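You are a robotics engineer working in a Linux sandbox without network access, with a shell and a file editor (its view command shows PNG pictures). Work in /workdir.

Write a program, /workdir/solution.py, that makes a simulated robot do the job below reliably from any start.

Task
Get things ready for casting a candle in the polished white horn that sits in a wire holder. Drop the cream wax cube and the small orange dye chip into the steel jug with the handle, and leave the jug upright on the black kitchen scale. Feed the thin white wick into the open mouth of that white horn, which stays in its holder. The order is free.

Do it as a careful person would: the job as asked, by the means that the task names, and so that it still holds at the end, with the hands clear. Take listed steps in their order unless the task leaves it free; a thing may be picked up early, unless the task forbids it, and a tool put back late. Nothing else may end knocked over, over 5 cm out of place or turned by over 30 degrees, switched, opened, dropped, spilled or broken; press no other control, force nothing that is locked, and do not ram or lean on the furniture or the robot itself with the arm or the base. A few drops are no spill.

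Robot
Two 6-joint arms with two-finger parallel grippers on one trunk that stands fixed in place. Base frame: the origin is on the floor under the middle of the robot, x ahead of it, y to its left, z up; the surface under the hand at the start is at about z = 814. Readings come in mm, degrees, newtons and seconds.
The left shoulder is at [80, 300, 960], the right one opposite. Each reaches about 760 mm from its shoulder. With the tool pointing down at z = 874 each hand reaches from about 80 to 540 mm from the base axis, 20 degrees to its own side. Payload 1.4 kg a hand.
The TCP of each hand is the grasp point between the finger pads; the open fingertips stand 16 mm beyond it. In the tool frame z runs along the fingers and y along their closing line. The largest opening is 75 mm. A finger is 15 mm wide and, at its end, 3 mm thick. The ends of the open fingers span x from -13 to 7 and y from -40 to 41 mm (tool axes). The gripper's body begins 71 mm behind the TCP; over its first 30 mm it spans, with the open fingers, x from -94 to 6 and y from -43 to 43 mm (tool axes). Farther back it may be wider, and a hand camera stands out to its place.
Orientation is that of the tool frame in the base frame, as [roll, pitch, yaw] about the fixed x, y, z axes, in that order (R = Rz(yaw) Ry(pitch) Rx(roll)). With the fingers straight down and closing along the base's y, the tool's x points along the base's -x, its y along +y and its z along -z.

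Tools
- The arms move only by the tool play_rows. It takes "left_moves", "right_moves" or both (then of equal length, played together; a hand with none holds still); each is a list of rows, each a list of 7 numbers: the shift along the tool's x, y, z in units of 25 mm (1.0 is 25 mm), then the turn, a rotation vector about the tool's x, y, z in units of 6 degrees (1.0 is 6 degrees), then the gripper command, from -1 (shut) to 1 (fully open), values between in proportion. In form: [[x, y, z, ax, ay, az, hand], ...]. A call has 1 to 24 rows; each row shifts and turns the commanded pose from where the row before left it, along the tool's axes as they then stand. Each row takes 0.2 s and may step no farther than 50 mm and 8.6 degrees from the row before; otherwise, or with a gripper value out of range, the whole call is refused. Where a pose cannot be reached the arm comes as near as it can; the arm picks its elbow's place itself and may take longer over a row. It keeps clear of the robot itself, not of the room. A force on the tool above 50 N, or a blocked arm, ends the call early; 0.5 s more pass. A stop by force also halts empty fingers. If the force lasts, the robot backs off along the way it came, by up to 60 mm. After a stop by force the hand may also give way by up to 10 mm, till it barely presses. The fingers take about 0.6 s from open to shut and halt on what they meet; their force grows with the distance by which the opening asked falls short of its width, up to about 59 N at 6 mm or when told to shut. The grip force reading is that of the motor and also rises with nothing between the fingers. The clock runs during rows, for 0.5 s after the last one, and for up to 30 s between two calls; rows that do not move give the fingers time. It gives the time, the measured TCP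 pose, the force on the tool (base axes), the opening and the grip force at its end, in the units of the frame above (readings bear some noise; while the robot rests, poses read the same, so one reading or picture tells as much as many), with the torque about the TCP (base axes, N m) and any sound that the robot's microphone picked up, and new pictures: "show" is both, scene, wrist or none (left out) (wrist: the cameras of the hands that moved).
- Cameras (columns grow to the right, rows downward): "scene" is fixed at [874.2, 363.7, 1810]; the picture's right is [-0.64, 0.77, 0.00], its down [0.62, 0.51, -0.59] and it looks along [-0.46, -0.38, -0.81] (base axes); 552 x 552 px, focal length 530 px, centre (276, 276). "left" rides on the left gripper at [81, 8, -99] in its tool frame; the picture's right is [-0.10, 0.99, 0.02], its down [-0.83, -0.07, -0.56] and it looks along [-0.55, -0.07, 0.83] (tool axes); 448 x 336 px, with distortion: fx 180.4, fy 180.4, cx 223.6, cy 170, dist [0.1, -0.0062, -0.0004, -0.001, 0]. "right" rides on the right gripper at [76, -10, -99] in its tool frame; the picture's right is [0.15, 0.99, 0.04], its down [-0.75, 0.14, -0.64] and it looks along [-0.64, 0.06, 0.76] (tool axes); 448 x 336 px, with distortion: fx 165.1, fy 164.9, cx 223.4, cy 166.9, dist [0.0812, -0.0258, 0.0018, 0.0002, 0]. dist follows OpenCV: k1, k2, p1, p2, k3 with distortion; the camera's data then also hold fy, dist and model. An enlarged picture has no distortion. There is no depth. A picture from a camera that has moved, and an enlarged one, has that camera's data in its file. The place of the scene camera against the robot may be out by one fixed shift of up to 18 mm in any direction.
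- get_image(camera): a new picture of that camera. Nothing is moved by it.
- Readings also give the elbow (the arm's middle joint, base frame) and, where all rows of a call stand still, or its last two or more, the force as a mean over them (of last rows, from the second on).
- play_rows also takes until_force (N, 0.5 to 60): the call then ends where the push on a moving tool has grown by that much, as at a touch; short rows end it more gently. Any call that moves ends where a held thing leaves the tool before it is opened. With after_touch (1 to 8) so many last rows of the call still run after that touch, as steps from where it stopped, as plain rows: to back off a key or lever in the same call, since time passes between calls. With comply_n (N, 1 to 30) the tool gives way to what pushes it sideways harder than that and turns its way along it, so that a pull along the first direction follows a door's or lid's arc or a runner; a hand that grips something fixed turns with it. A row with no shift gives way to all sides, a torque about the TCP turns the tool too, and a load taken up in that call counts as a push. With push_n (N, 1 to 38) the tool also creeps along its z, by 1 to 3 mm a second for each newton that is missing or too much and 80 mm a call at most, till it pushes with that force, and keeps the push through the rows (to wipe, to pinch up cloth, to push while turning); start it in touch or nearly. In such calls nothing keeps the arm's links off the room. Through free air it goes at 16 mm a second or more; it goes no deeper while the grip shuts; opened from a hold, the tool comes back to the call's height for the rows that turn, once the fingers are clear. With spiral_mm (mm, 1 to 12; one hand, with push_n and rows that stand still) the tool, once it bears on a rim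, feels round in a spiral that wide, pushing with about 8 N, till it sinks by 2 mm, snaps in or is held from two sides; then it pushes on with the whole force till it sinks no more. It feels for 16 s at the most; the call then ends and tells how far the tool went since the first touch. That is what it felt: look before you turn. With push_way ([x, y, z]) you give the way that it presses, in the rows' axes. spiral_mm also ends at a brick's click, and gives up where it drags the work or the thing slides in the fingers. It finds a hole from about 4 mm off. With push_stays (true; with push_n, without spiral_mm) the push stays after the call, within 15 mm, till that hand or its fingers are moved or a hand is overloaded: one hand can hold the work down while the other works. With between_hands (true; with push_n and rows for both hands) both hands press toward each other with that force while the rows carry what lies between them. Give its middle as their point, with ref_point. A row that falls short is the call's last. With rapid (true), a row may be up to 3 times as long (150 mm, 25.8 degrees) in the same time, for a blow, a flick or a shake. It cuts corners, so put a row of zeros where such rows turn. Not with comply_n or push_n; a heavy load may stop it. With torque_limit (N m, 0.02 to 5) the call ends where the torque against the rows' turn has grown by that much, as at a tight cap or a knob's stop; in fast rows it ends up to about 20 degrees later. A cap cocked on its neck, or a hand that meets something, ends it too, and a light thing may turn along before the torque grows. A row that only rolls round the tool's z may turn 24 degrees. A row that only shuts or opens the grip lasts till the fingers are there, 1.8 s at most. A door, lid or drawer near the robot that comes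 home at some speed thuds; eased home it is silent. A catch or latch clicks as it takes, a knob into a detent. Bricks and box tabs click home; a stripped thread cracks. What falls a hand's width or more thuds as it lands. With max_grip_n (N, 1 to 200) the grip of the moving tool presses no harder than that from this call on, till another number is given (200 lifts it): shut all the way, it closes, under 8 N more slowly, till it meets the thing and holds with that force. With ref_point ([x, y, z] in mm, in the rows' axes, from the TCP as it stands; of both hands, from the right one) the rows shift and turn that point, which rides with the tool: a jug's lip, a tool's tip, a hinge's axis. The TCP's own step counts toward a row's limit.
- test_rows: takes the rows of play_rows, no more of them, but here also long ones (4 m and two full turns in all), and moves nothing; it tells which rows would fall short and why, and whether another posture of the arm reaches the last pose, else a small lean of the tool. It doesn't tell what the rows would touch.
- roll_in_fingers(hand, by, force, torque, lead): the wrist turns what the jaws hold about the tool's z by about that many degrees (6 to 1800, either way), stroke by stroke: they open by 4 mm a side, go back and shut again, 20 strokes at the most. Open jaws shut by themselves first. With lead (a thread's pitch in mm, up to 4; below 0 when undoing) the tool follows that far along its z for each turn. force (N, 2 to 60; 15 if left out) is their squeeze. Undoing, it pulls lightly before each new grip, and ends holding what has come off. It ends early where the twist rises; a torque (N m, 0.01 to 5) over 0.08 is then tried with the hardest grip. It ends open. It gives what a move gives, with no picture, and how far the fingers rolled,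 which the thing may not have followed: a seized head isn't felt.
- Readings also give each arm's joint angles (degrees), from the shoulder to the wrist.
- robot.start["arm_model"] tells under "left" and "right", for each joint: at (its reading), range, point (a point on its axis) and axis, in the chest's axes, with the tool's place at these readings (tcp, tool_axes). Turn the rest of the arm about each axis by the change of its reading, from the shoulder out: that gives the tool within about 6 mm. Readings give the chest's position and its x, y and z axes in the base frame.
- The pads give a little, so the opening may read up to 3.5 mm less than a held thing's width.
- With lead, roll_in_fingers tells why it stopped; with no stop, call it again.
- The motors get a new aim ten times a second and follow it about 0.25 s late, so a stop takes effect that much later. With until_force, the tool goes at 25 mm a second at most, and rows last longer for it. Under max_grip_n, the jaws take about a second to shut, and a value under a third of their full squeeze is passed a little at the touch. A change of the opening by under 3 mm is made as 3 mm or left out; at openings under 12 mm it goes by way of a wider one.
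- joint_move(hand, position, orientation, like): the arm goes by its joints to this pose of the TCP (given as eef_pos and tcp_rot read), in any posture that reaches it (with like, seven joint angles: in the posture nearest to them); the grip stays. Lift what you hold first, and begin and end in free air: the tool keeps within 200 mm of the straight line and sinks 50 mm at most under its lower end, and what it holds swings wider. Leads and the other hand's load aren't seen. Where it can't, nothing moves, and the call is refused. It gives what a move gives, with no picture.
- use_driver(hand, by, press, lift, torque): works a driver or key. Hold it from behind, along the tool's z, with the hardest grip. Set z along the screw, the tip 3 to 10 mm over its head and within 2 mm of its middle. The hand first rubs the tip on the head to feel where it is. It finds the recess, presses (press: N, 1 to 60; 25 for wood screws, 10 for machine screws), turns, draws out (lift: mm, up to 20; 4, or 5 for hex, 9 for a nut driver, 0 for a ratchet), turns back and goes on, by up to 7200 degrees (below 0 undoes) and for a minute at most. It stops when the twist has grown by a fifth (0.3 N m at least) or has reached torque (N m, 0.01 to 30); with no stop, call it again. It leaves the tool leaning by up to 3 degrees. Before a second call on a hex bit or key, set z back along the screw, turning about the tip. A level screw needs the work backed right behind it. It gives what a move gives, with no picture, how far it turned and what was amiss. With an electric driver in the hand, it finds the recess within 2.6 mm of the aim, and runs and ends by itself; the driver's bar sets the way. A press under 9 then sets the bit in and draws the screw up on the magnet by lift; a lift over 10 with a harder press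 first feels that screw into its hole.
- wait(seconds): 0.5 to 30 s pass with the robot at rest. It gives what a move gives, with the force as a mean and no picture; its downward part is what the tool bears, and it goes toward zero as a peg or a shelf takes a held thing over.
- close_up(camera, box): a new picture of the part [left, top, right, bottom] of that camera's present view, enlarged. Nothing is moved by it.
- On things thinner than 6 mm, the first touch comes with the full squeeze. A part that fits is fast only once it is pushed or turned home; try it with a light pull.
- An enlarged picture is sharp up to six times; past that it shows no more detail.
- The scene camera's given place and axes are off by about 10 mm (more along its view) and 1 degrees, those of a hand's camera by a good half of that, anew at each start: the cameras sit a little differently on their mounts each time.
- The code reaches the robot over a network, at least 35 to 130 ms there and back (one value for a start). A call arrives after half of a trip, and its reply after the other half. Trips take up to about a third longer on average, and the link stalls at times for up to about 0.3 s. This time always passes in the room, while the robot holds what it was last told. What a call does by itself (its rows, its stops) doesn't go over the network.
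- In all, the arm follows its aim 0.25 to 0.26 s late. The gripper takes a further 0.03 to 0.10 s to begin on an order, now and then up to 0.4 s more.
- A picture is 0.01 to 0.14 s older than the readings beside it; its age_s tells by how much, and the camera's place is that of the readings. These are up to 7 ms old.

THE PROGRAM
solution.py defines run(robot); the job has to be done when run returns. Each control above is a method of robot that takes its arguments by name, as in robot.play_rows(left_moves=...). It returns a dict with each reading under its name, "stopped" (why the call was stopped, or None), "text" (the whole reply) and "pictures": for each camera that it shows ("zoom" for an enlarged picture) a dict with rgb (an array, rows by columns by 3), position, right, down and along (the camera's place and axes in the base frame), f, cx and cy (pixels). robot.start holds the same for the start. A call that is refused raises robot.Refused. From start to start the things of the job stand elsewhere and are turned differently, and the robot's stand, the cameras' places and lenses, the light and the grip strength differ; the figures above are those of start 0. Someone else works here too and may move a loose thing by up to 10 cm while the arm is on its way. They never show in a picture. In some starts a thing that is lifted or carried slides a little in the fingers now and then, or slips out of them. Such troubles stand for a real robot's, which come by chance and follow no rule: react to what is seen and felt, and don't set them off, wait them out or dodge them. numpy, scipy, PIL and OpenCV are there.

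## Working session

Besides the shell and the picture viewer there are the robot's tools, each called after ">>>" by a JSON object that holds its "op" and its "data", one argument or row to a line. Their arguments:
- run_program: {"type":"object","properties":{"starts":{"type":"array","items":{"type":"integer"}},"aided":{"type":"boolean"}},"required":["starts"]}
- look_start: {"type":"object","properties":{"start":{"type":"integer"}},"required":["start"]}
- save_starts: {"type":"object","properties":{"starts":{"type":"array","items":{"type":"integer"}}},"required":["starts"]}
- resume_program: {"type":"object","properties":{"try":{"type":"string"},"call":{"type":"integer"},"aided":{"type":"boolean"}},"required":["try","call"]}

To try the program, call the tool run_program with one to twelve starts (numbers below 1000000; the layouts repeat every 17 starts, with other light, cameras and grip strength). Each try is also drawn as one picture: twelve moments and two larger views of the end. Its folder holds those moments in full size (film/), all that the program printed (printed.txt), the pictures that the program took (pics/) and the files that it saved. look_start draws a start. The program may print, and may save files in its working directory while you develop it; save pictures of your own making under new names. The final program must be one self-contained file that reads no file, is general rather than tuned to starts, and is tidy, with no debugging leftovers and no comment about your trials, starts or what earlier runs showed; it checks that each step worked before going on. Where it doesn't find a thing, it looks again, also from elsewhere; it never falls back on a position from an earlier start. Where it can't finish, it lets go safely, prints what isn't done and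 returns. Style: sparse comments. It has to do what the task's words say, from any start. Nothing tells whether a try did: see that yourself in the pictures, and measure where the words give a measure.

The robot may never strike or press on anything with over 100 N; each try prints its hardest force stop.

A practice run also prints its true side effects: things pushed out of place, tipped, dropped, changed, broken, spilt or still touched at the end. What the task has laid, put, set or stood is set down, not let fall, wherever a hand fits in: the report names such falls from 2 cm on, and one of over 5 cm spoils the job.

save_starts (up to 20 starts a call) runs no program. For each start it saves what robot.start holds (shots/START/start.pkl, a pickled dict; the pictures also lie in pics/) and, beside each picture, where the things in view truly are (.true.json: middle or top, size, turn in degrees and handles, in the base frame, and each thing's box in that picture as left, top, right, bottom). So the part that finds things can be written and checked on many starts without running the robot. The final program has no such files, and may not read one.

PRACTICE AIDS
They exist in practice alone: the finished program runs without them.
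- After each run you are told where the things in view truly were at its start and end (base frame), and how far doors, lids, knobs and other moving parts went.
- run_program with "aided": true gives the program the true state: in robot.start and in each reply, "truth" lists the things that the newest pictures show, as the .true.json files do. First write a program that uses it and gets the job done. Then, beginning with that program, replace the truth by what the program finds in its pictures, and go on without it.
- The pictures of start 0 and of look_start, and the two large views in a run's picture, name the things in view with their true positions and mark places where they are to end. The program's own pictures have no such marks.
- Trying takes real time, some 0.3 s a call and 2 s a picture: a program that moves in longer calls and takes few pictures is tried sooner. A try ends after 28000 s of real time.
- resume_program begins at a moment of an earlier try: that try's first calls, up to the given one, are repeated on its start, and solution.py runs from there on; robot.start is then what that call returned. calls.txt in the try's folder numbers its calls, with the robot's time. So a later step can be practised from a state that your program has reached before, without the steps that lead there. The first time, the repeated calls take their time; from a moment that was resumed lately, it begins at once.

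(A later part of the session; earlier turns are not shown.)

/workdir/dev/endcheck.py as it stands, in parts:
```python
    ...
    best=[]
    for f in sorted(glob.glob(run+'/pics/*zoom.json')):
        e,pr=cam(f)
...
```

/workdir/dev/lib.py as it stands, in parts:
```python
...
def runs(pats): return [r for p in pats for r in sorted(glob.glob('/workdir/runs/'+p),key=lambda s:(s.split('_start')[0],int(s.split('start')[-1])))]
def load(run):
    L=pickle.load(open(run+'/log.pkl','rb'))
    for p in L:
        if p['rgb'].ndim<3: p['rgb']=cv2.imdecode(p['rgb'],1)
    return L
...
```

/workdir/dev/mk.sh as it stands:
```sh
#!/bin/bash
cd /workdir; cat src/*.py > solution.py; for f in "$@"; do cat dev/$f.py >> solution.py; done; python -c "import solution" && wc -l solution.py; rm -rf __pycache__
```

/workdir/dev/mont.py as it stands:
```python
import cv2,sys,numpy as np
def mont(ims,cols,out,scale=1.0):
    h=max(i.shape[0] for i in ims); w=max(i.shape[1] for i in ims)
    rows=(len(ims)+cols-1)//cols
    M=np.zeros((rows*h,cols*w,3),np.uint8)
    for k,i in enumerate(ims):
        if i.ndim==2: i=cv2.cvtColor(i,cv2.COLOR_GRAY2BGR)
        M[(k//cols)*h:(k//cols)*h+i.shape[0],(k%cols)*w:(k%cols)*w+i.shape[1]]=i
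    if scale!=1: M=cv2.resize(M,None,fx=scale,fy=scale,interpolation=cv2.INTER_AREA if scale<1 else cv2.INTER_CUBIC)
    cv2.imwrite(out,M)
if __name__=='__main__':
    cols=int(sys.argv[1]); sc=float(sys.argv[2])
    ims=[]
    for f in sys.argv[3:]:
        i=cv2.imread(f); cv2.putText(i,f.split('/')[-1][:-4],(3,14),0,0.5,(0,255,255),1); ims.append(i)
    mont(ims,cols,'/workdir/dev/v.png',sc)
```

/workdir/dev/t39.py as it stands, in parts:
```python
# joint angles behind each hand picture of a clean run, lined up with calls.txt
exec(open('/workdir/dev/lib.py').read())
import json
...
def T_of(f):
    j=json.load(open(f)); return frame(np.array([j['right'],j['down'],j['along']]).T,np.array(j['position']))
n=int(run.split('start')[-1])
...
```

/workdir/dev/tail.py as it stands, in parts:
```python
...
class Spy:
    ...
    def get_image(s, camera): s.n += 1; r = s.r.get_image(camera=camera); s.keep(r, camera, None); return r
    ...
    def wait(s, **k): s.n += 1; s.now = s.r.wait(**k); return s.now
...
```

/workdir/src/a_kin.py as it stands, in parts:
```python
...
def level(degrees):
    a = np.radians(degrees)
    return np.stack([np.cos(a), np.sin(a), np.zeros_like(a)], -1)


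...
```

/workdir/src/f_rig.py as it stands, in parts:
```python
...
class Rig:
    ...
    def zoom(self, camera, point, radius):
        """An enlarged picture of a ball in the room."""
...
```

View /workdir/dev/v.png

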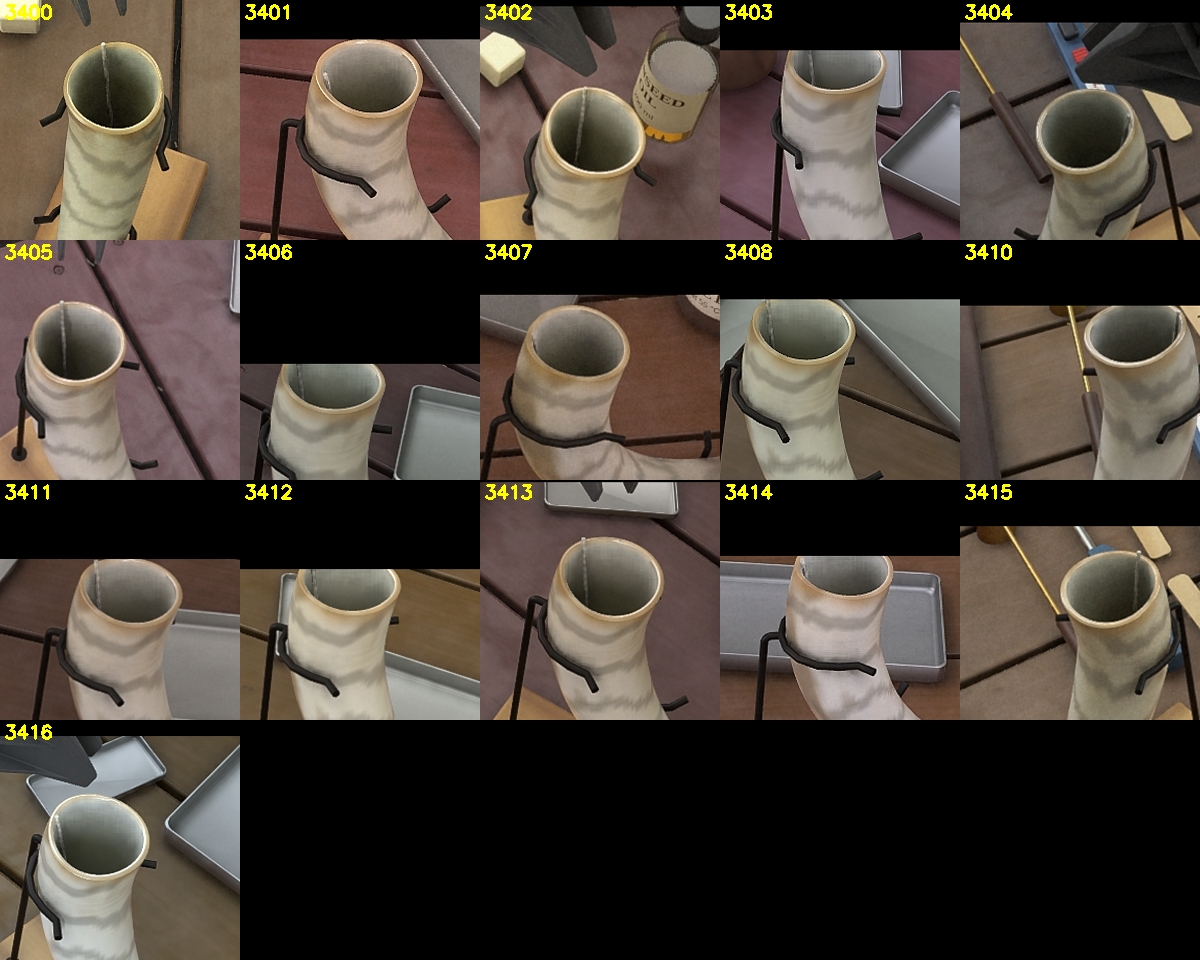

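View /workdir/dev/v2.png

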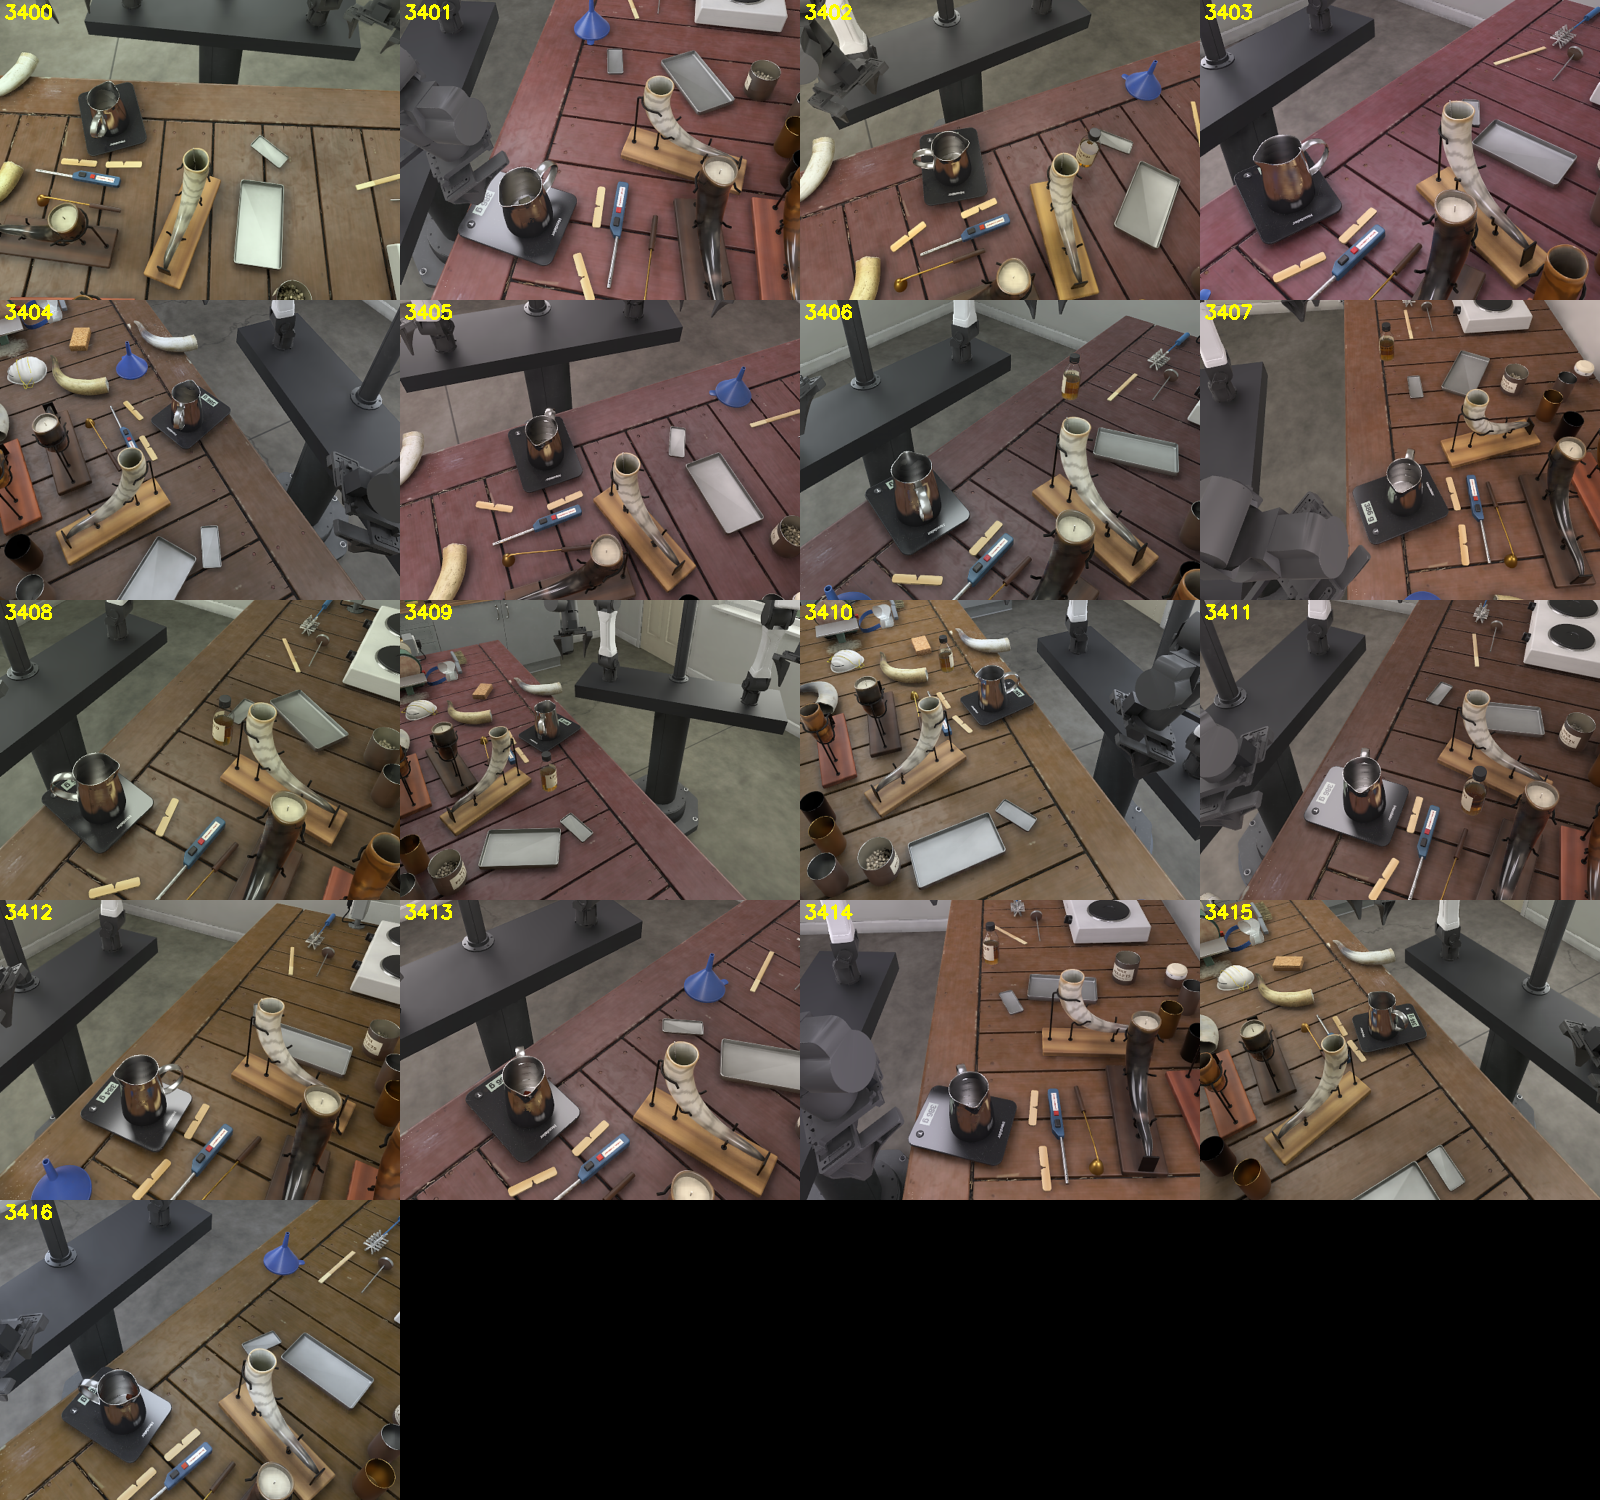

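```bash
cd /workdir && cat > dev/t41.py <<'E'
exec(open('/workdir/dev/lib.py').read())
import json
def cam(f):
    j=json.load(open(f)); R=np.array([j['right'],j['down'],j['along']]); e=np.array(j['position'])
    return e,(lambda P: (lambda l:l[...,:2]/l[...,2:]*j['f']+[j['cx'],j['cy']])((P-e)@R.T))
S={0:(482,-271,832,-66),1:(385,-289,852,-105),2:(419,-202,810,-108),3:(425,-211,826,-113),4:(437,-168,808,-65),5:(467,-80,794,-84),6:(421,-170,837,-99),7:(521,-122,817,-79),8:(432,-203,836,-97),9:(437,-428,803,-112),10:(428,-189,820,-80),11:(428,-139,823,-86),12:(496,-200,825,-90),13:(456,-163,820,-83),14:(441,-122,809,-102),15:(417,-194,810,-110),16:(400,-216,817,-82)}
rows=[]
for run in runs(sys.argv[1:]):
    n=int(run.split('start')[-1]); x,y,z,yaw=S[n%17]; row=[]
    u,v=np.meshgrid(np.linspace(-70,70,180),np.linspace(-25,-135,140))
    P=np.array([x,y,z])+u[...,None]*level(yaw)+v[...,None]*level(yaw+90)
    for f in sorted(glob.glob(run+'/pics/*zoom.json'))[-3:]:
        e,pr=cam(f); row.append(cv2.remap(cv2.imread(f[:-4]+'png'),np.float32(pr(P)),None,cv2.INTER_CUBIC))
    row=np.hstack(row); cv2.putText(row,str(n),(4,18),0,.6,(0,255,255),2); rows.append(row)
mont(rows,3,'/workdir/dev/v.png')
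E
python dev/t41.py '03[01]_*'
```

```text
(no output)
```

View /workdir/dev/v.png

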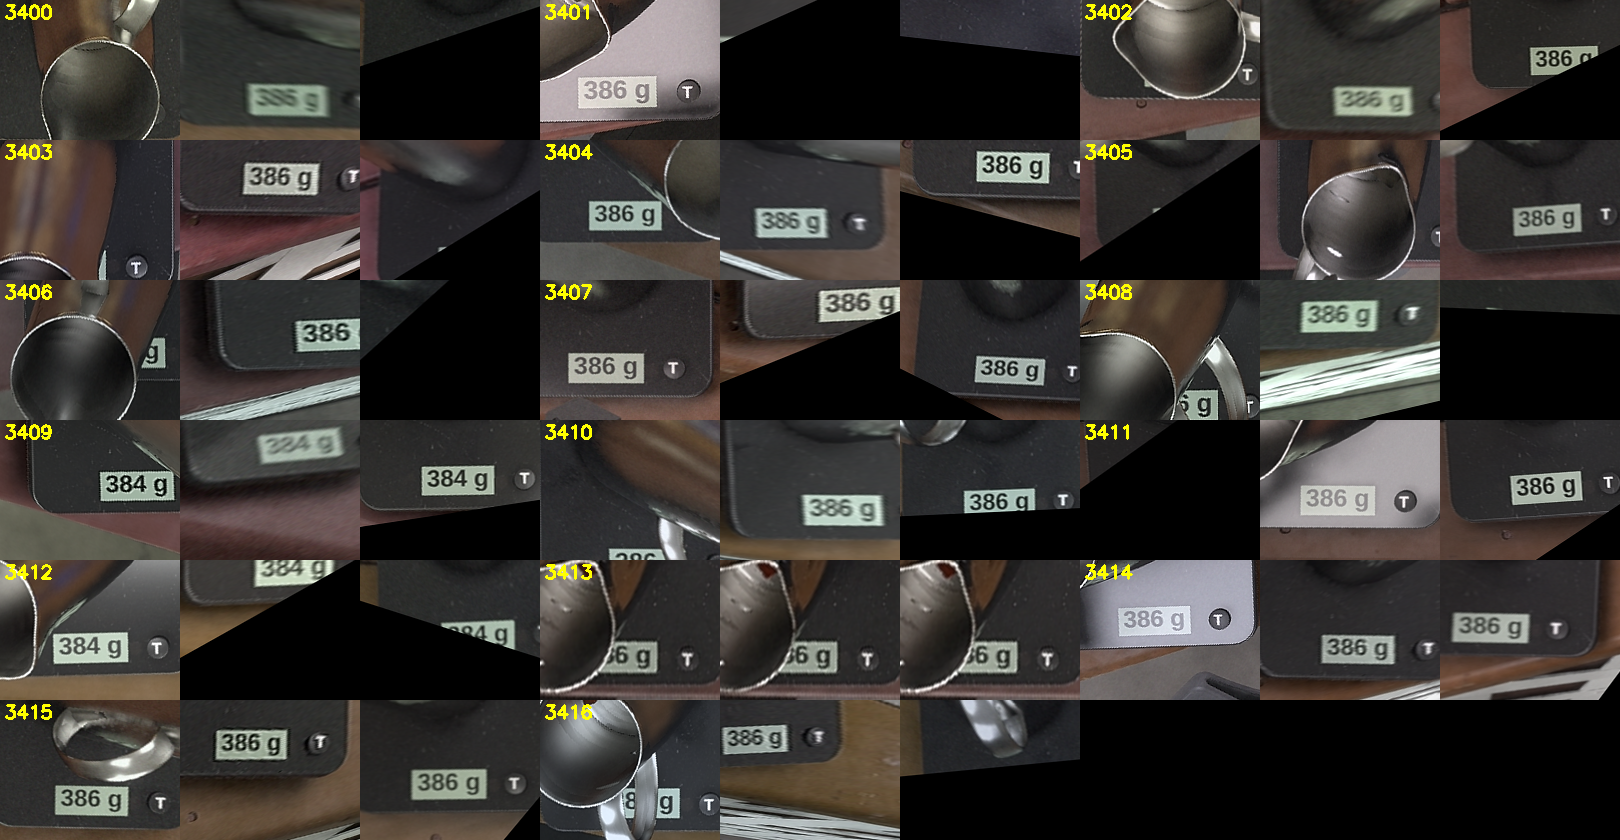

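View /workdir/runs/031_start3412/film.png

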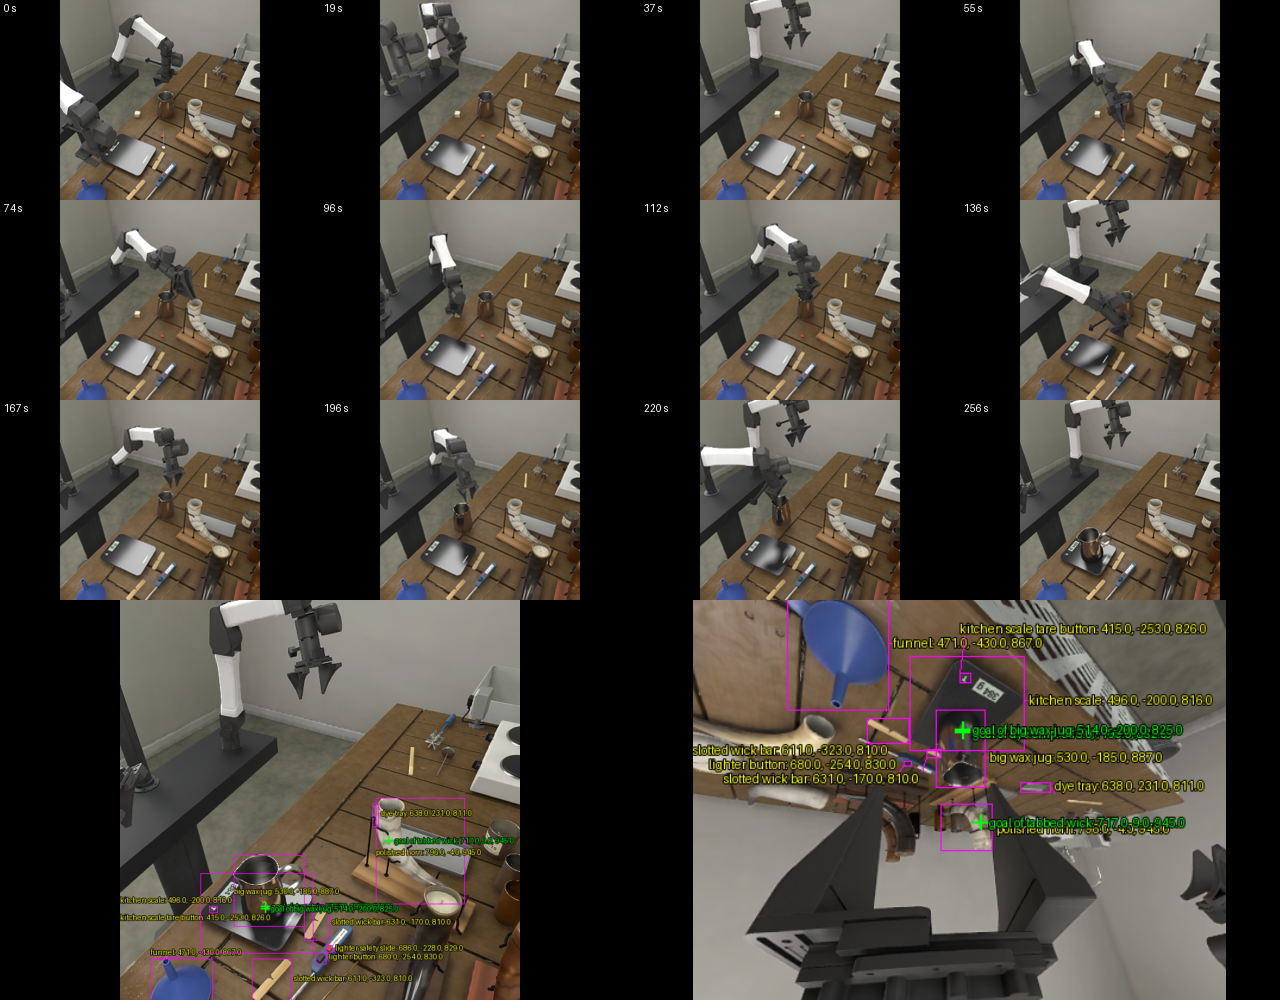

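```bash
cd /workdir; for s in 3412 3409; do awk '{printf "%s:%s:%s ", $1,$2,substr($4,1,1)}' runs/031_start$s/calls.txt | cut -c330-; echo; ls runs/031_start$s/pics/*.png | xargs -n1 basename | cut -c1-3 | tail -n +32 | tr '\n' ' '; echo; done; cat dev/mont.py
```

```text
:p 36:42.0:p 37:42.2:c 38:42.3:c 39:42.4:c 40:44.7:p 41:46.8:p 42:46.9:c 43:47.1:c 44:47.2:c 45:49.1:p 46:50.1:p 47:53.3:p 48:55.4:p 49:57.6:p 50:62.0:p 51:62.1:c 52:62.3:c 53:62.4:c 54:63.8:p 55:65.7:p 56:66.7:p 57:68.6:p 58:69.6:p 59:72.1:p 60:73.2:p 61:74.4:p 62:76.4:p 63:76.6:c 64:76.7:c 65:82.5:p 66:82.7:c 67:82.9:c 68:83.0:c 69:87.3:p 70:89.5:p 71:89.6:c 72:89.8:c 73:90.0:c 74:92.1:p 75:93.2:p 76:96.0:p 77:98.7:p 78:100.6:p 79:105.6:p 80:105.7:c 81:105.8:c 82:106.0:c 83:107.4:p 84:109.2:p 85:110.3:p 86:111.5:p 87:113.6:p 88:113.8:c 89:114.0:c 90:114.2:c 91:120.0:p 92:121.3:p 93:125.3:p 94:125.5:c 95:125.6:c 96:125.8:c 97:127.7:p 98:130.0:p 99:131.0:p 100:131.2:c 101:131.4:c 102:131.6:c 103:133.3:p 104:136.1:p 105:138.8:p 106:142.3:p 107:142.4:c 108:142.6:c 109:142.9:c 110:144.3:p 111:146.1:p 112:147.4:p 113:149.4:p 114:149.5:c 115:149.7:c 116:155.0:p 117:159.7:p 118:161.2:p 119:161.3:c 120:161.4:c 121:161.6:c 122:166.8:p 123:166.9:c 124:167.1:c 125:167.2:c 126:170.1:p 127:171.7:p 128:172.8:p 129:172.9:c 130:173.1:c 131:173.2:c 132:175.5:p 133:176.8:p 134:177.9:p 135:180.1:p 136:181.2:p 137:182.2:p 138:185.1:p 139:186.3:p 140:188.5:p 141:190.3:p 142:192.4:p 143:193.6:p 144:196.2:p 145:200.1:p 146:201.6:p 147:201.7:c 148:201.9:c 149:202.1:c 150:203.0:c 151:203.2:c 152:203.3:c 153:208.0:p 154:208.1:c 155:208.2:c 156:208.4:c 157:210.4:p 158:212.0:p 159:213.1:p 160:213.2:c 161:213.4:c 162:213.6:c 163:215.7:p 164:217.1:p 165:218.2:p 166:220.5:p 167:223.8:p 168:227.0:p 169:228.0:p 170:230.4:p 171:230.5:c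 172:230.7:c 173:230.8:c 174:232.2:p 175:233.3:p 176:235.1:p 177:237.1:p 178:238.6:p 179:241.2:p 180:244.1:p 181:245.4:p 182:245.5:c 183:245.7:c 184:245.8:c 185:248.2:p 186:250.5:p 187:252.7:p 188:256.0:p 

041 042 043 047 048 049 059 060 061 073 074 077 078 079 083 084 085 094 095 096 103 104 105 110 111 112 117 118 119 125 126 127 133 134 139 140 141 144 145 146 150 151 152 171 172 173 174 175 176 179 180 181 185 186 187 197 198 199 210 211 212 
.3:c 37:35.4:c 38:35.5:c 39:38.2:p 40:40.2:p 41:40.2:c 42:40.3:c 43:40.4:c 44:42.3:p 45:45.3:p 46:47.3:p 47:49.5:p 48:54.3:p 49:54.3:c 50:54.4:c 51:54.5:c 52:55.6:p 53:57.4:p 54:58.4:p 55:60.1:p 56:62.5:p 57:63.4:p 58:64.6:p 59:66.3:p 60:66.4:c 61:66.5:c 62:72.3:p 63:72.5:c 64:72.6:c 65:72.7:c 66:74.0:p 67:76.0:p 68:76.9:p 69:77.0:c 70:77.0:c 71:77.1:c 72:79.1:p 73:82.0:p 74:84.6:p 75:88.5:p 76:92.3:p 77:92.3:c 78:92.4:c 79:92.5:c 80:93.8:p 81:95.6:p 82:96.5:p 83:98.6:p 84:100.5:p 85:100.6:c 86:100.7:c 87:103.0:p 88:105.4:p 89:107.4:p 90:110.9:p 91:112.1:p 92:115.6:p 93:115.7:g 94:115.8:c 95:115.8:c 96:115.9:g 97:116.0:c 98:116.0:c 99:116.1:c 100:118.8:p 101:118.8:g 102:118.9:c 103:119.0:c 104:119.0:g 105:119.1:c 106:119.2:c 107:119.2:c 108:121.8:p 109:121.9:g 110:121.9:c 111:122.0:c 112:122.1:g 113:122.1:c 114:122.2:c 115:122.3:c 116:125.8:p 117:125.9:g 118:126.0:g 119:126.0:c 120:129.6:p 121:129.7:g 122:129.7:g 123:129.8:c 124:129.9:g 125:142.3:p 126:145.2:p 127:145.3:c 128:145.4:c 129:145.4:c 130:149.1:p 131:151.3:p 132:151.3:c 133:151.4:c 134:151.5:c 135:153.1:p 136:154.1:p 137:158.6:p 138:161.2:p 139:165.6:p 140:165.6:c 141:165.7:c 142:165.8:c 143:167.5:p 144:169.2:p 145:171.2:p 146:173.3:p 147:173.3:c 148:173.4:c 149:176.2:p 150:180.0:p 151:181.4:p 152:181.4:c 153:181.5:c 154:181.6:c 155:183.7:p 156:187.5:p 157:187.6:c 158:187.7:c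 159:187.7:c 160:189.1:p 161:190.7:p 162:191.6:p 163:191.7:c 164:191.8:c 165:191.9:c 166:194.1:p 167:195.1:p 168:196.0:p 169:196.9:p 170:198.1:p 171:199.4:p 172:201.8:p 173:202.7:p 174:203.7:p 175:206.6:p 176:207.6:p 177:210.7:p 178:211.7:p 179:213.5:p 180:213.5:c 181:213.6:c 182:213.7:c 183:215.3:p 184:217.1:p 185:219.1:p 186:221.0:p 187:223.6:p 188:226.0:p 189:228.0:p 190:228.1:c 191:228.1:c 192:228.2:c 193:230.5:p 194:232.7:p 195:234.8:p 196:238.0:p 

040 041 042 045 046 048 056 057 058 069 070 073 074 075 079 080 081 090 091 092 099 100 109 110 111 112 113 114 115 118 119 120 121 122 123 124 126 127 128 129 130 131 132 135 136 137 139 140 141 142 146 147 148 152 153 154 161 162 163 169 170 175 176 177 180 181 182 187 188 189 206 207 208 217 218 219 
import cv2,sys,numpy as np
def mont(ims,cols,out,scale=1.0):
    h=max(i.shape[0] for i in ims); w=max(i.shape[1] for i in ims)
    rows=(len(ims)+cols-1)//cols
    M=np.zeros((rows*h,cols*w,3),np.uint8)
    for k,i in enumerate(ims):
        if i.ndim==2: i=cv2.cvtColor(i,cv2.COLOR_GRAY2BGR)
        M[(k//cols)*h:(k//cols)*h+i.shape[0],(k%cols)*w:(k%cols)*w+i.shape[1]]=i
    if scale!=1: M=cv2.resize(M,None,fx=scale,fy=scale,interpolation=cv2.INTER_AREA if scale<1 else cv2.INTER_CUBIC)
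    cv2.imwrite(out,M)
if __name__=='__main__':
    cols=int(sys.argv[1]); sc=float(sys.argv[2])
    ims=[]
    for f in sys.argv[3:]:
        i=cv2.imread(f); cv2.putText(i,f.split('/')[-1][:-4],(3,14),0,0.5,(0,255,255),1); ims.append(i)
    mont(ims,cols,'/workdir/dev/v.png',sc)
```

>>> {"op": "save_starts", "data": {
  "starts": [3409,3412]
}}

```text
shots/3409: start.pkl, pics/000_scene.true.json, pics/000_right.true.json, pics/000_left.true.json
shots/3412: start.pkl, pics/000_scene.true.json, pics/000_right.true.json, pics/000_left.true.json
```

```bash
cd /workdir && P=runs/031_start3412/pics; python dev/mont.py 4 0.75 $P/{117,119,125,126,127,133,134,144}_zoom.png; cat > solution.py <<'E'
def run(robot):
    seen = {}
    for r in [robot.start] + [robot.get_image(camera=c) for c in ("scene", "left", "right")]:
        for t in r.get("truth") or []:
            if t["name"] in ("dye chip", "wax cube", "big wax jug", "tabbed wick"):
                seen[t["name"]] = (t["centre"], t["size"])
    print(seen, robot.start["right_eef_pos"], robot.start["right_opening"])
E
```

```text
(no output)
```

View /workdir/dev/v.png

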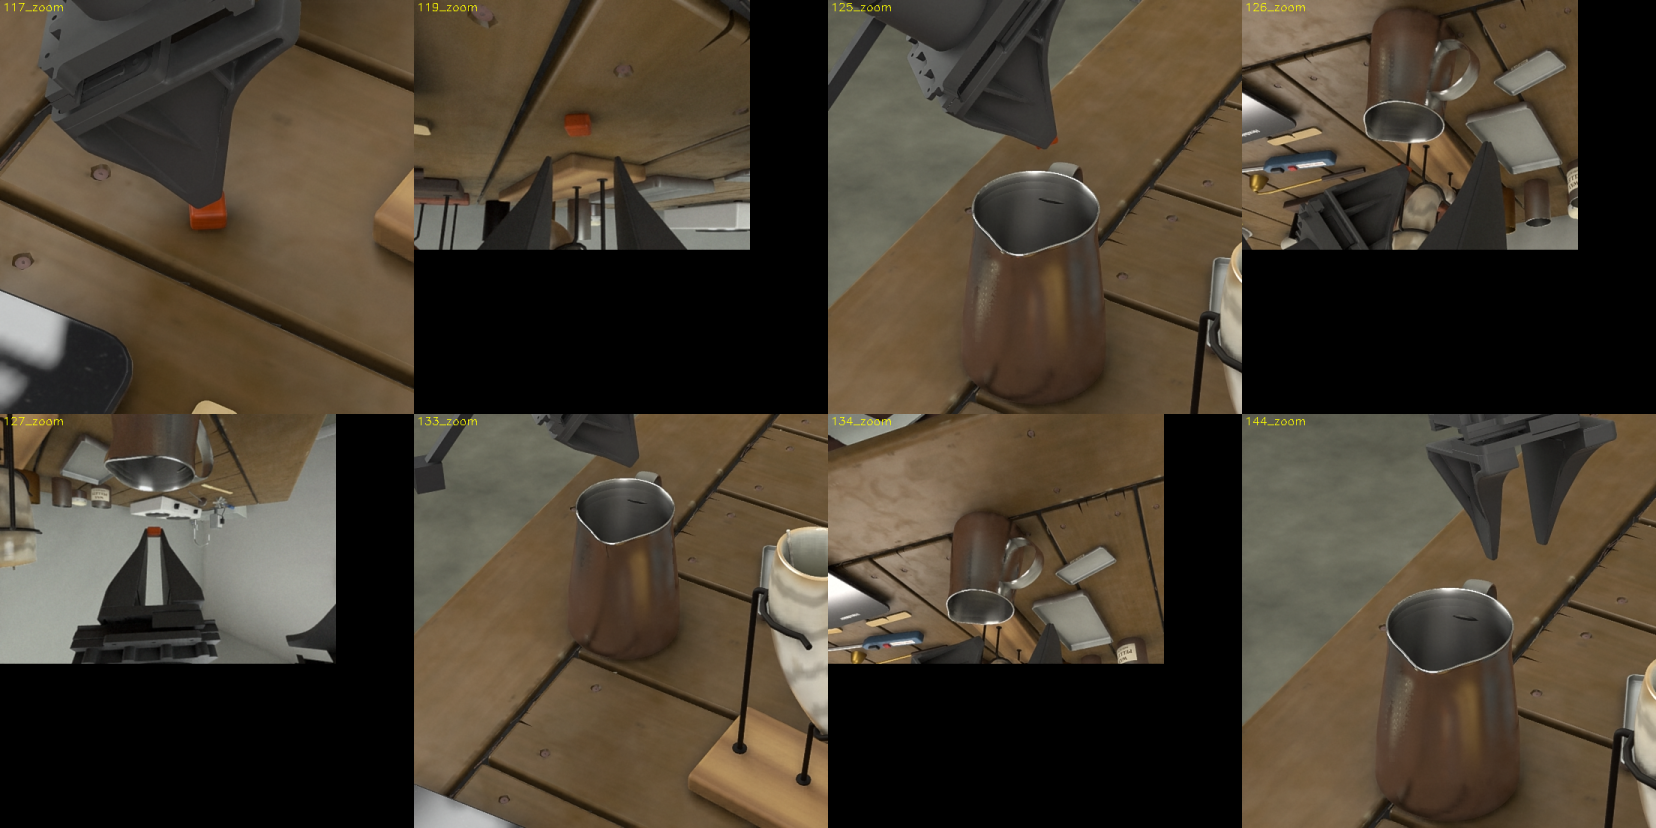

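>>> {"op": "resume_program", "data": {
  "try": "031_start3412",
  "call": 179,
  "aided": true
}}

```text
start 3412: the program ran to its end; ended at 242 s after 3 calls; force stops 0; side effects: none; picture: runs/033_start3412/film.png
truly, at the start (base frame, mm): wax cube middle [396.0, 38.0, 820.0], turned 107.0 degrees; big wax jug middle [524.0, 146.0, 870.0], turned 99.0 degrees; dye chip middle [586.0, -41.0, 812.0], turned -60.0 degrees; kitchen scale pan top [514.0, -200.0, 825.0], turned -90.0 degrees; tabbed wick middle [619.0, -94.0, 859.0], turned -82.0 degrees; polished horn middle [796.0, -5.0, 945.0], turned -9.0 degrees; kitchen scale tare button middle [415.0, -253.0, 826.0], slid to -0.0 (shut 0.0, open 2.0); funnel middle [471.0, -430.0, 867.0], turned -109.0 degrees; kitchen scale middle [496.0, -200.0, 816.0], turned -90.0 degrees; slotted wick bar middle [611.0, -323.0, 810.0], turned 78.0 degrees; cow horn middle [354.0, -589.0, 825.0], turned -108.0 degrees; dye tray middle [638.0, 231.0, 811.0], turned -73.0 degrees; slotted wick bar middle [631.0, -170.0, 810.0], turned -91.0 degrees; lighter button middle [680.0, -254.0, 830.0], slid to -0.0 (shut 0.0, open 6.0); lighter safety slide middle [686.0, -228.0, 829.0], slid to -0.0 (shut 0.0, open 6.0); long lighter middle [677.0, -268.0, 817.0], turned -103.0 degrees
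truly, at the end (base frame, mm): big wax jug middle [530.0, -185.0, 887.0], turned 43.0 degrees; kitchen scale pan top [514.0, -200.0, 825.0], turned -90.0 degrees; polished horn middle [796.0, -4.0, 945.0], turned -9.0 degrees; kitchen scale middle [496.0, -200.0, 816.0], turned -90.0 degrees; kitchen scale tare button middle [415.0, -253.0, 826.0], slid to -0.0 (shut 0.0, open 2.0); slotted wick bar middle [631.0, -170.0, 810.0], turned -91.0 degrees; lighter safety slide middle [686.0, -228.0, 829.0], slid to -0.0 (shut 0.0, open 6.0); lighter button middle [680.0, -254.0, 830.0], slid to -0.0 (shut 0.0, open 6.0); long lighter middle [677.0, -268.0, 817.0], turned -103.0 degrees; slotted wick bar middle [611.0, -323.0, 810.0], turned 78.0 degrees; funnel middle [471.0, -430.0, 867.0], turned -109.0 degrees; candle snuffer middle [740.0, -255.0, 825.0], turned -105.0 degrees; horn candle middle [861.0, -272.0, 948.0], turned -90.0 degrees; oak horn stand middle [792.0, -4.0, 901.0], turned -10.0 degrees; walnut horn stand middle [862.0, -261.0, 901.0], turned -90.0 degrees; dye tray middle [638.0, 231.0, 811.0], turned -73.0 degrees
truly, parts that move: kitchen scale tare button slides from 0 (shut) to 2 (open) mm: -0 at the start, -0 to -0 on the way, -0 at the end; lighter button slides from 0 (shut) to 6 (open) mm: -0 at the start, -0 to -0 on the way, -0 at the end; lighter safety slide slides from 0 (shut) to 6 (open) mm: -0 at the start, -0 to -0 on the way, -0 at the end
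{'wax cube': ([520.0, -218.0, 842.0], [28.0, 28.0, 25.0]), 'big wax jug': ([530.0, -185.0, 887.0], [142.0, 98.0, 125.0]), 'dye chip': ([513.0, -168.0, 851.0], [14.0, 14.0, 9.0]), 'tabbed wick': ([704.0, 12.0, 991.0], [14.0, 14.0, 103.0])} [504.4, -161.1, 1000.5] 30.0
```

>>> {"op": "resume_program", "data": {
  "try": "031_start3409",
  "call": 187,
  "aided": true
}}

```text
start 3409: the program ran to its end; ended at 224 s after 3 calls; force stops 0; side effects: none; picture: runs/034_start3409/film.png
truly, at the start (base frame, mm): wax cube middle [529.0, -270.0, 798.0], turned -150.0 degrees; big wax jug middle [653.0, -99.0, 847.0], turned 60.0 degrees; dye chip middle [534.0, -218.0, 791.0], turned 137.0 degrees; kitchen scale pan top [452.0, -434.0, 803.0], turned -112.0 degrees; tabbed wick middle [607.0, -405.0, 836.0], turned -130.0 degrees; polished horn middle [793.0, -470.0, 920.0], turned -22.0 degrees; kitchen scale middle [437.0, -428.0, 795.0], turned -112.0 degrees; kitchen scale tare button middle [344.0, -445.0, 804.0], slid to -0.0 (shut 0.0, open 2.0); slotted wick bar middle [581.0, -472.0, 789.0], turned -127.0 degrees; oil bottle cap middle [682.0, -315.0, 919.0], turned -168.0 degrees; linseed oil bottle middle [682.0, -315.0, 855.0], turned -168.0 degrees; slotted wick bar middle [507.0, -561.0, 789.0], turned -132.0 degrees; lighter safety slide middle [585.0, -528.0, 807.0], slid to -0.0 (shut 0.0, open 6.0); long lighter middle [559.0, -559.0, 796.0], turned -130.0 degrees; lighter button middle [568.0, -548.0, 809.0], slid to -0.0 (shut 0.0, open 6.0); candle snuffer middle [626.0, -582.0, 803.0], turned -137.0 degrees
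truly, at the end (base frame, mm): big wax jug middle [474.0, -425.0, 864.0], turned 14.0 degrees; kitchen scale pan top [452.0, -434.0, 803.0], turned -112.0 degrees; polished horn middle [793.0, -470.0, 920.0], turned -22.0 degrees; kitchen scale middle [437.0, -428.0, 795.0], turned -112.0 degrees; slotted wick bar middle [581.0, -472.0, 789.0], turned -127.0 degrees; oil bottle cap middle [682.0, -315.0, 919.0], turned -168.0 degrees; slotted wick bar middle [507.0, -561.0, 789.0], turned -132.0 degrees; long lighter middle [559.0, -559.0, 796.0], turned -130.0 degrees; linseed oil bottle middle [682.0, -315.0, 855.0], turned -168.0 degrees; candle snuffer middle [626.0, -582.0, 803.0], turned -137.0 degrees; horn candle middle [708.0, -679.0, 923.0], turned -122.0 degrees; oak horn stand middle [789.0, -469.0, 877.0], turned -22.0 degrees; cow horn middle [125.0, -646.0, 804.0], turned -143.0 degrees; walnut horn stand middle [714.0, -670.0, 877.0], turned -122.0 degrees; cow horn middle [415.0, -822.0, 803.0], turned -147.0 degrees; dye tray middle [798.0, -177.0, 790.0], turned -116.0 degrees
truly, parts that move: kitchen scale tare button slides from 0 (shut) to 2 (open) mm: -0 at the start, -0 to -0 on the way, -0 at the end; lighter safety slide slides from 0 (shut) to 6 (open) mm: -0 at the start, -0 to -0 on the way, -0 at the end; lighter button slides from 0 (shut) to 6 (open) mm: -0 at the start, -0 to -0 on the way, -0 at the end
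{'wax cube': ([469.0, -437.0, 819.0], [28.0, 28.0, 24.0]), 'big wax jug': ([474.0, -425.0, 864.0], [138.0, 95.0, 122.0]), 'dye chip': ([449.0, -397.0, 815.0], [14.0, 14.0, 9.0]), 'tabbed wick': ([710.0, -433.0, 964.0], [14.0, 13.0, 100.0])} [464.1, -399.9, 974.8] 29.7
```

```bash
cd /workdir && python dev/t41.py '02[2-5]_*' && python -c "
import cv2; im=cv2.imread('/workdir/dev/v.png'); cv2.imwrite('/workdir/dev/v.png',cv2.resize(im,None,fx=.7,fy=.7,interpolation=cv2.INTER_AREA))"; cat > solution.py <<'E'
def run(robot):
    for k in range(4):
        seen = {}
        for r in [robot.get_image(camera=c) for c in ("scene", "left", "right")]:
            for t in r.get("truth") or []:
                if t["name"] in ("dye chip", "wax cube", "big wax jug"):
                    seen[t["name"]] = t["centre"] if k else {a: b for a, b in t.items() if a != "name"}
        print(seen)
        robot.wait(seconds=0.7)
E
```

```text
(no output)
```

View /workdir/dev/v.png

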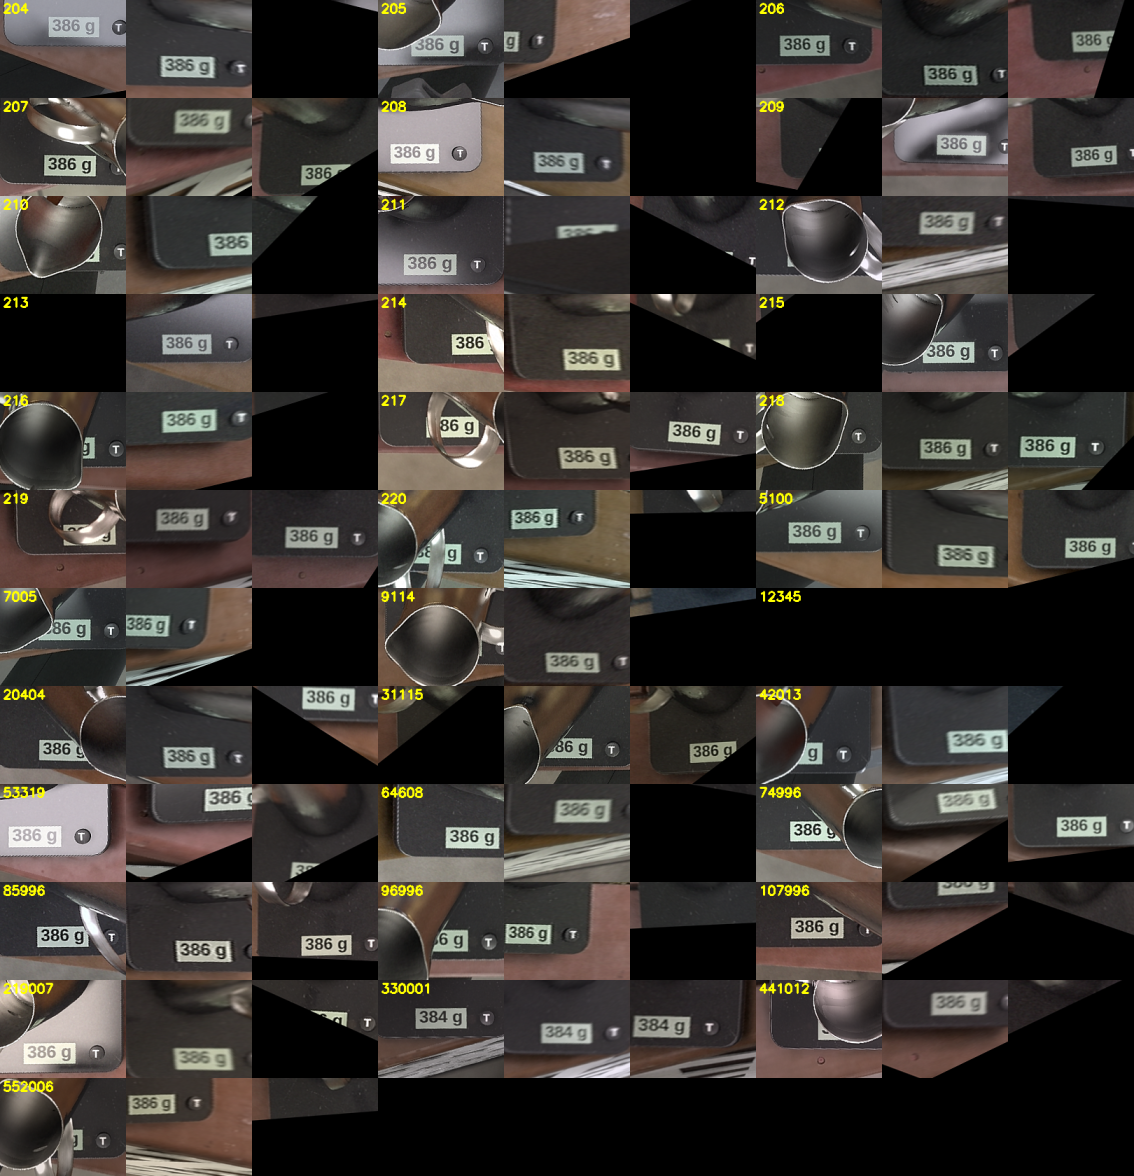

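>>> {"op": "resume_program", "data": {
  "try": "031_start3412",
  "call": 179,
  "aided": true
}}

```text
start 3412: the program ran to its end; ended at 248 s after 16 calls; force stops 0; side effects: none; picture: runs/035_start3412/film.png
truly, at the start (base frame, mm): wax cube middle [396.0, 38.0, 820.0], turned 107.0 degrees; big wax jug middle [524.0, 146.0, 870.0], turned 99.0 degrees; dye chip middle [586.0, -41.0, 812.0], turned -60.0 degrees; kitchen scale pan top [514.0, -200.0, 825.0], turned -90.0 degrees; tabbed wick middle [619.0, -94.0, 859.0], turned -82.0 degrees; polished horn middle [796.0, -5.0, 945.0], turned -9.0 degrees; kitchen scale tare button middle [415.0, -253.0, 826.0], slid to -0.0 (shut 0.0, open 2.0); funnel middle [471.0, -430.0, 867.0], turned -109.0 degrees; kitchen scale middle [496.0, -200.0, 816.0], turned -90.0 degrees; slotted wick bar middle [611.0, -323.0, 810.0], turned 78.0 degrees; cow horn middle [354.0, -589.0, 825.0], turned -108.0 degrees; dye tray middle [638.0, 231.0, 811.0], turned -73.0 degrees; slotted wick bar middle [631.0, -170.0, 810.0], turned -91.0 degrees; lighter button middle [680.0, -254.0, 830.0], slid to -0.0 (shut 0.0, open 6.0); lighter safety slide middle [686.0, -228.0, 829.0], slid to -0.0 (shut 0.0, open 6.0); long lighter middle [677.0, -268.0, 817.0], turned -103.0 degrees
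truly, at the end (base frame, mm): big wax jug middle [530.0, -185.0, 887.0], turned 43.0 degrees; kitchen scale pan top [514.0, -200.0, 825.0], turned -90.0 degrees; polished horn middle [796.0, -4.0, 945.0], turned -9.0 degrees; kitchen scale middle [496.0, -200.0, 816.0], turned -90.0 degrees; kitchen scale tare button middle [415.0, -253.0, 826.0], slid to -0.0 (shut 0.0, open 2.0); slotted wick bar middle [631.0, -170.0, 810.0], turned -91.0 degrees; lighter safety slide middle [686.0, -228.0, 829.0], slid to -0.0 (shut 0.0, open 6.0); lighter button middle [680.0, -254.0, 830.0], slid to -0.0 (shut 0.0, open 6.0); long lighter middle [677.0, -268.0, 817.0], turned -103.0 degrees; slotted wick bar middle [611.0, -323.0, 810.0], turned 78.0 degrees; funnel middle [471.0, -430.0, 867.0], turned -109.0 degrees; candle snuffer middle [740.0, -255.0, 825.0], turned -105.0 degrees; horn candle middle [861.0, -272.0, 948.0], turned -90.0 degrees; oak horn stand middle [792.0, -4.0, 901.0], turned -10.0 degrees; walnut horn stand middle [862.0, -261.0, 901.0], turned -90.0 degrees; dye tray middle [638.0, 231.0, 811.0], turned -73.0 degrees
truly, parts that move: kitchen scale tare button slides from 0 (shut) to 2 (open) mm: -0 at the start, -0 to -0 on the way, -0 at the end; lighter button slides from 0 (shut) to 6 (open) mm: -0 at the start, -0 to -0 on the way, -0 at the end; lighter safety slide slides from 0 (shut) to 6 (open) mm: -0 at the start, -0 to -0 on the way, -0 at the end
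{'big wax jug': {'centre': [530.0, -185.0, 887.0], 'size': [142.0, 98.0, 125.0], 'yaw': 43.0, 'tilt': 0, 'foot_top_z': [825.0, 950.0], 'handles': [[581.0, -137.0, 904.0]]}}
{'big wax jug': [530.0, -185.0, 887.0]}
{'big wax jug': [530.0, -185.0, 887.0]}
{'big wax jug': [530.0, -185.0, 887.0]}
```

```bash
cd /workdir; cat > solution.py <<'E'
def run(robot):
    for t in robot.start["truth"]:
        if t["name"] in ("dye chip", "wax cube", "big wax jug"):
            print(t)
E
```

```text
(no output)
```

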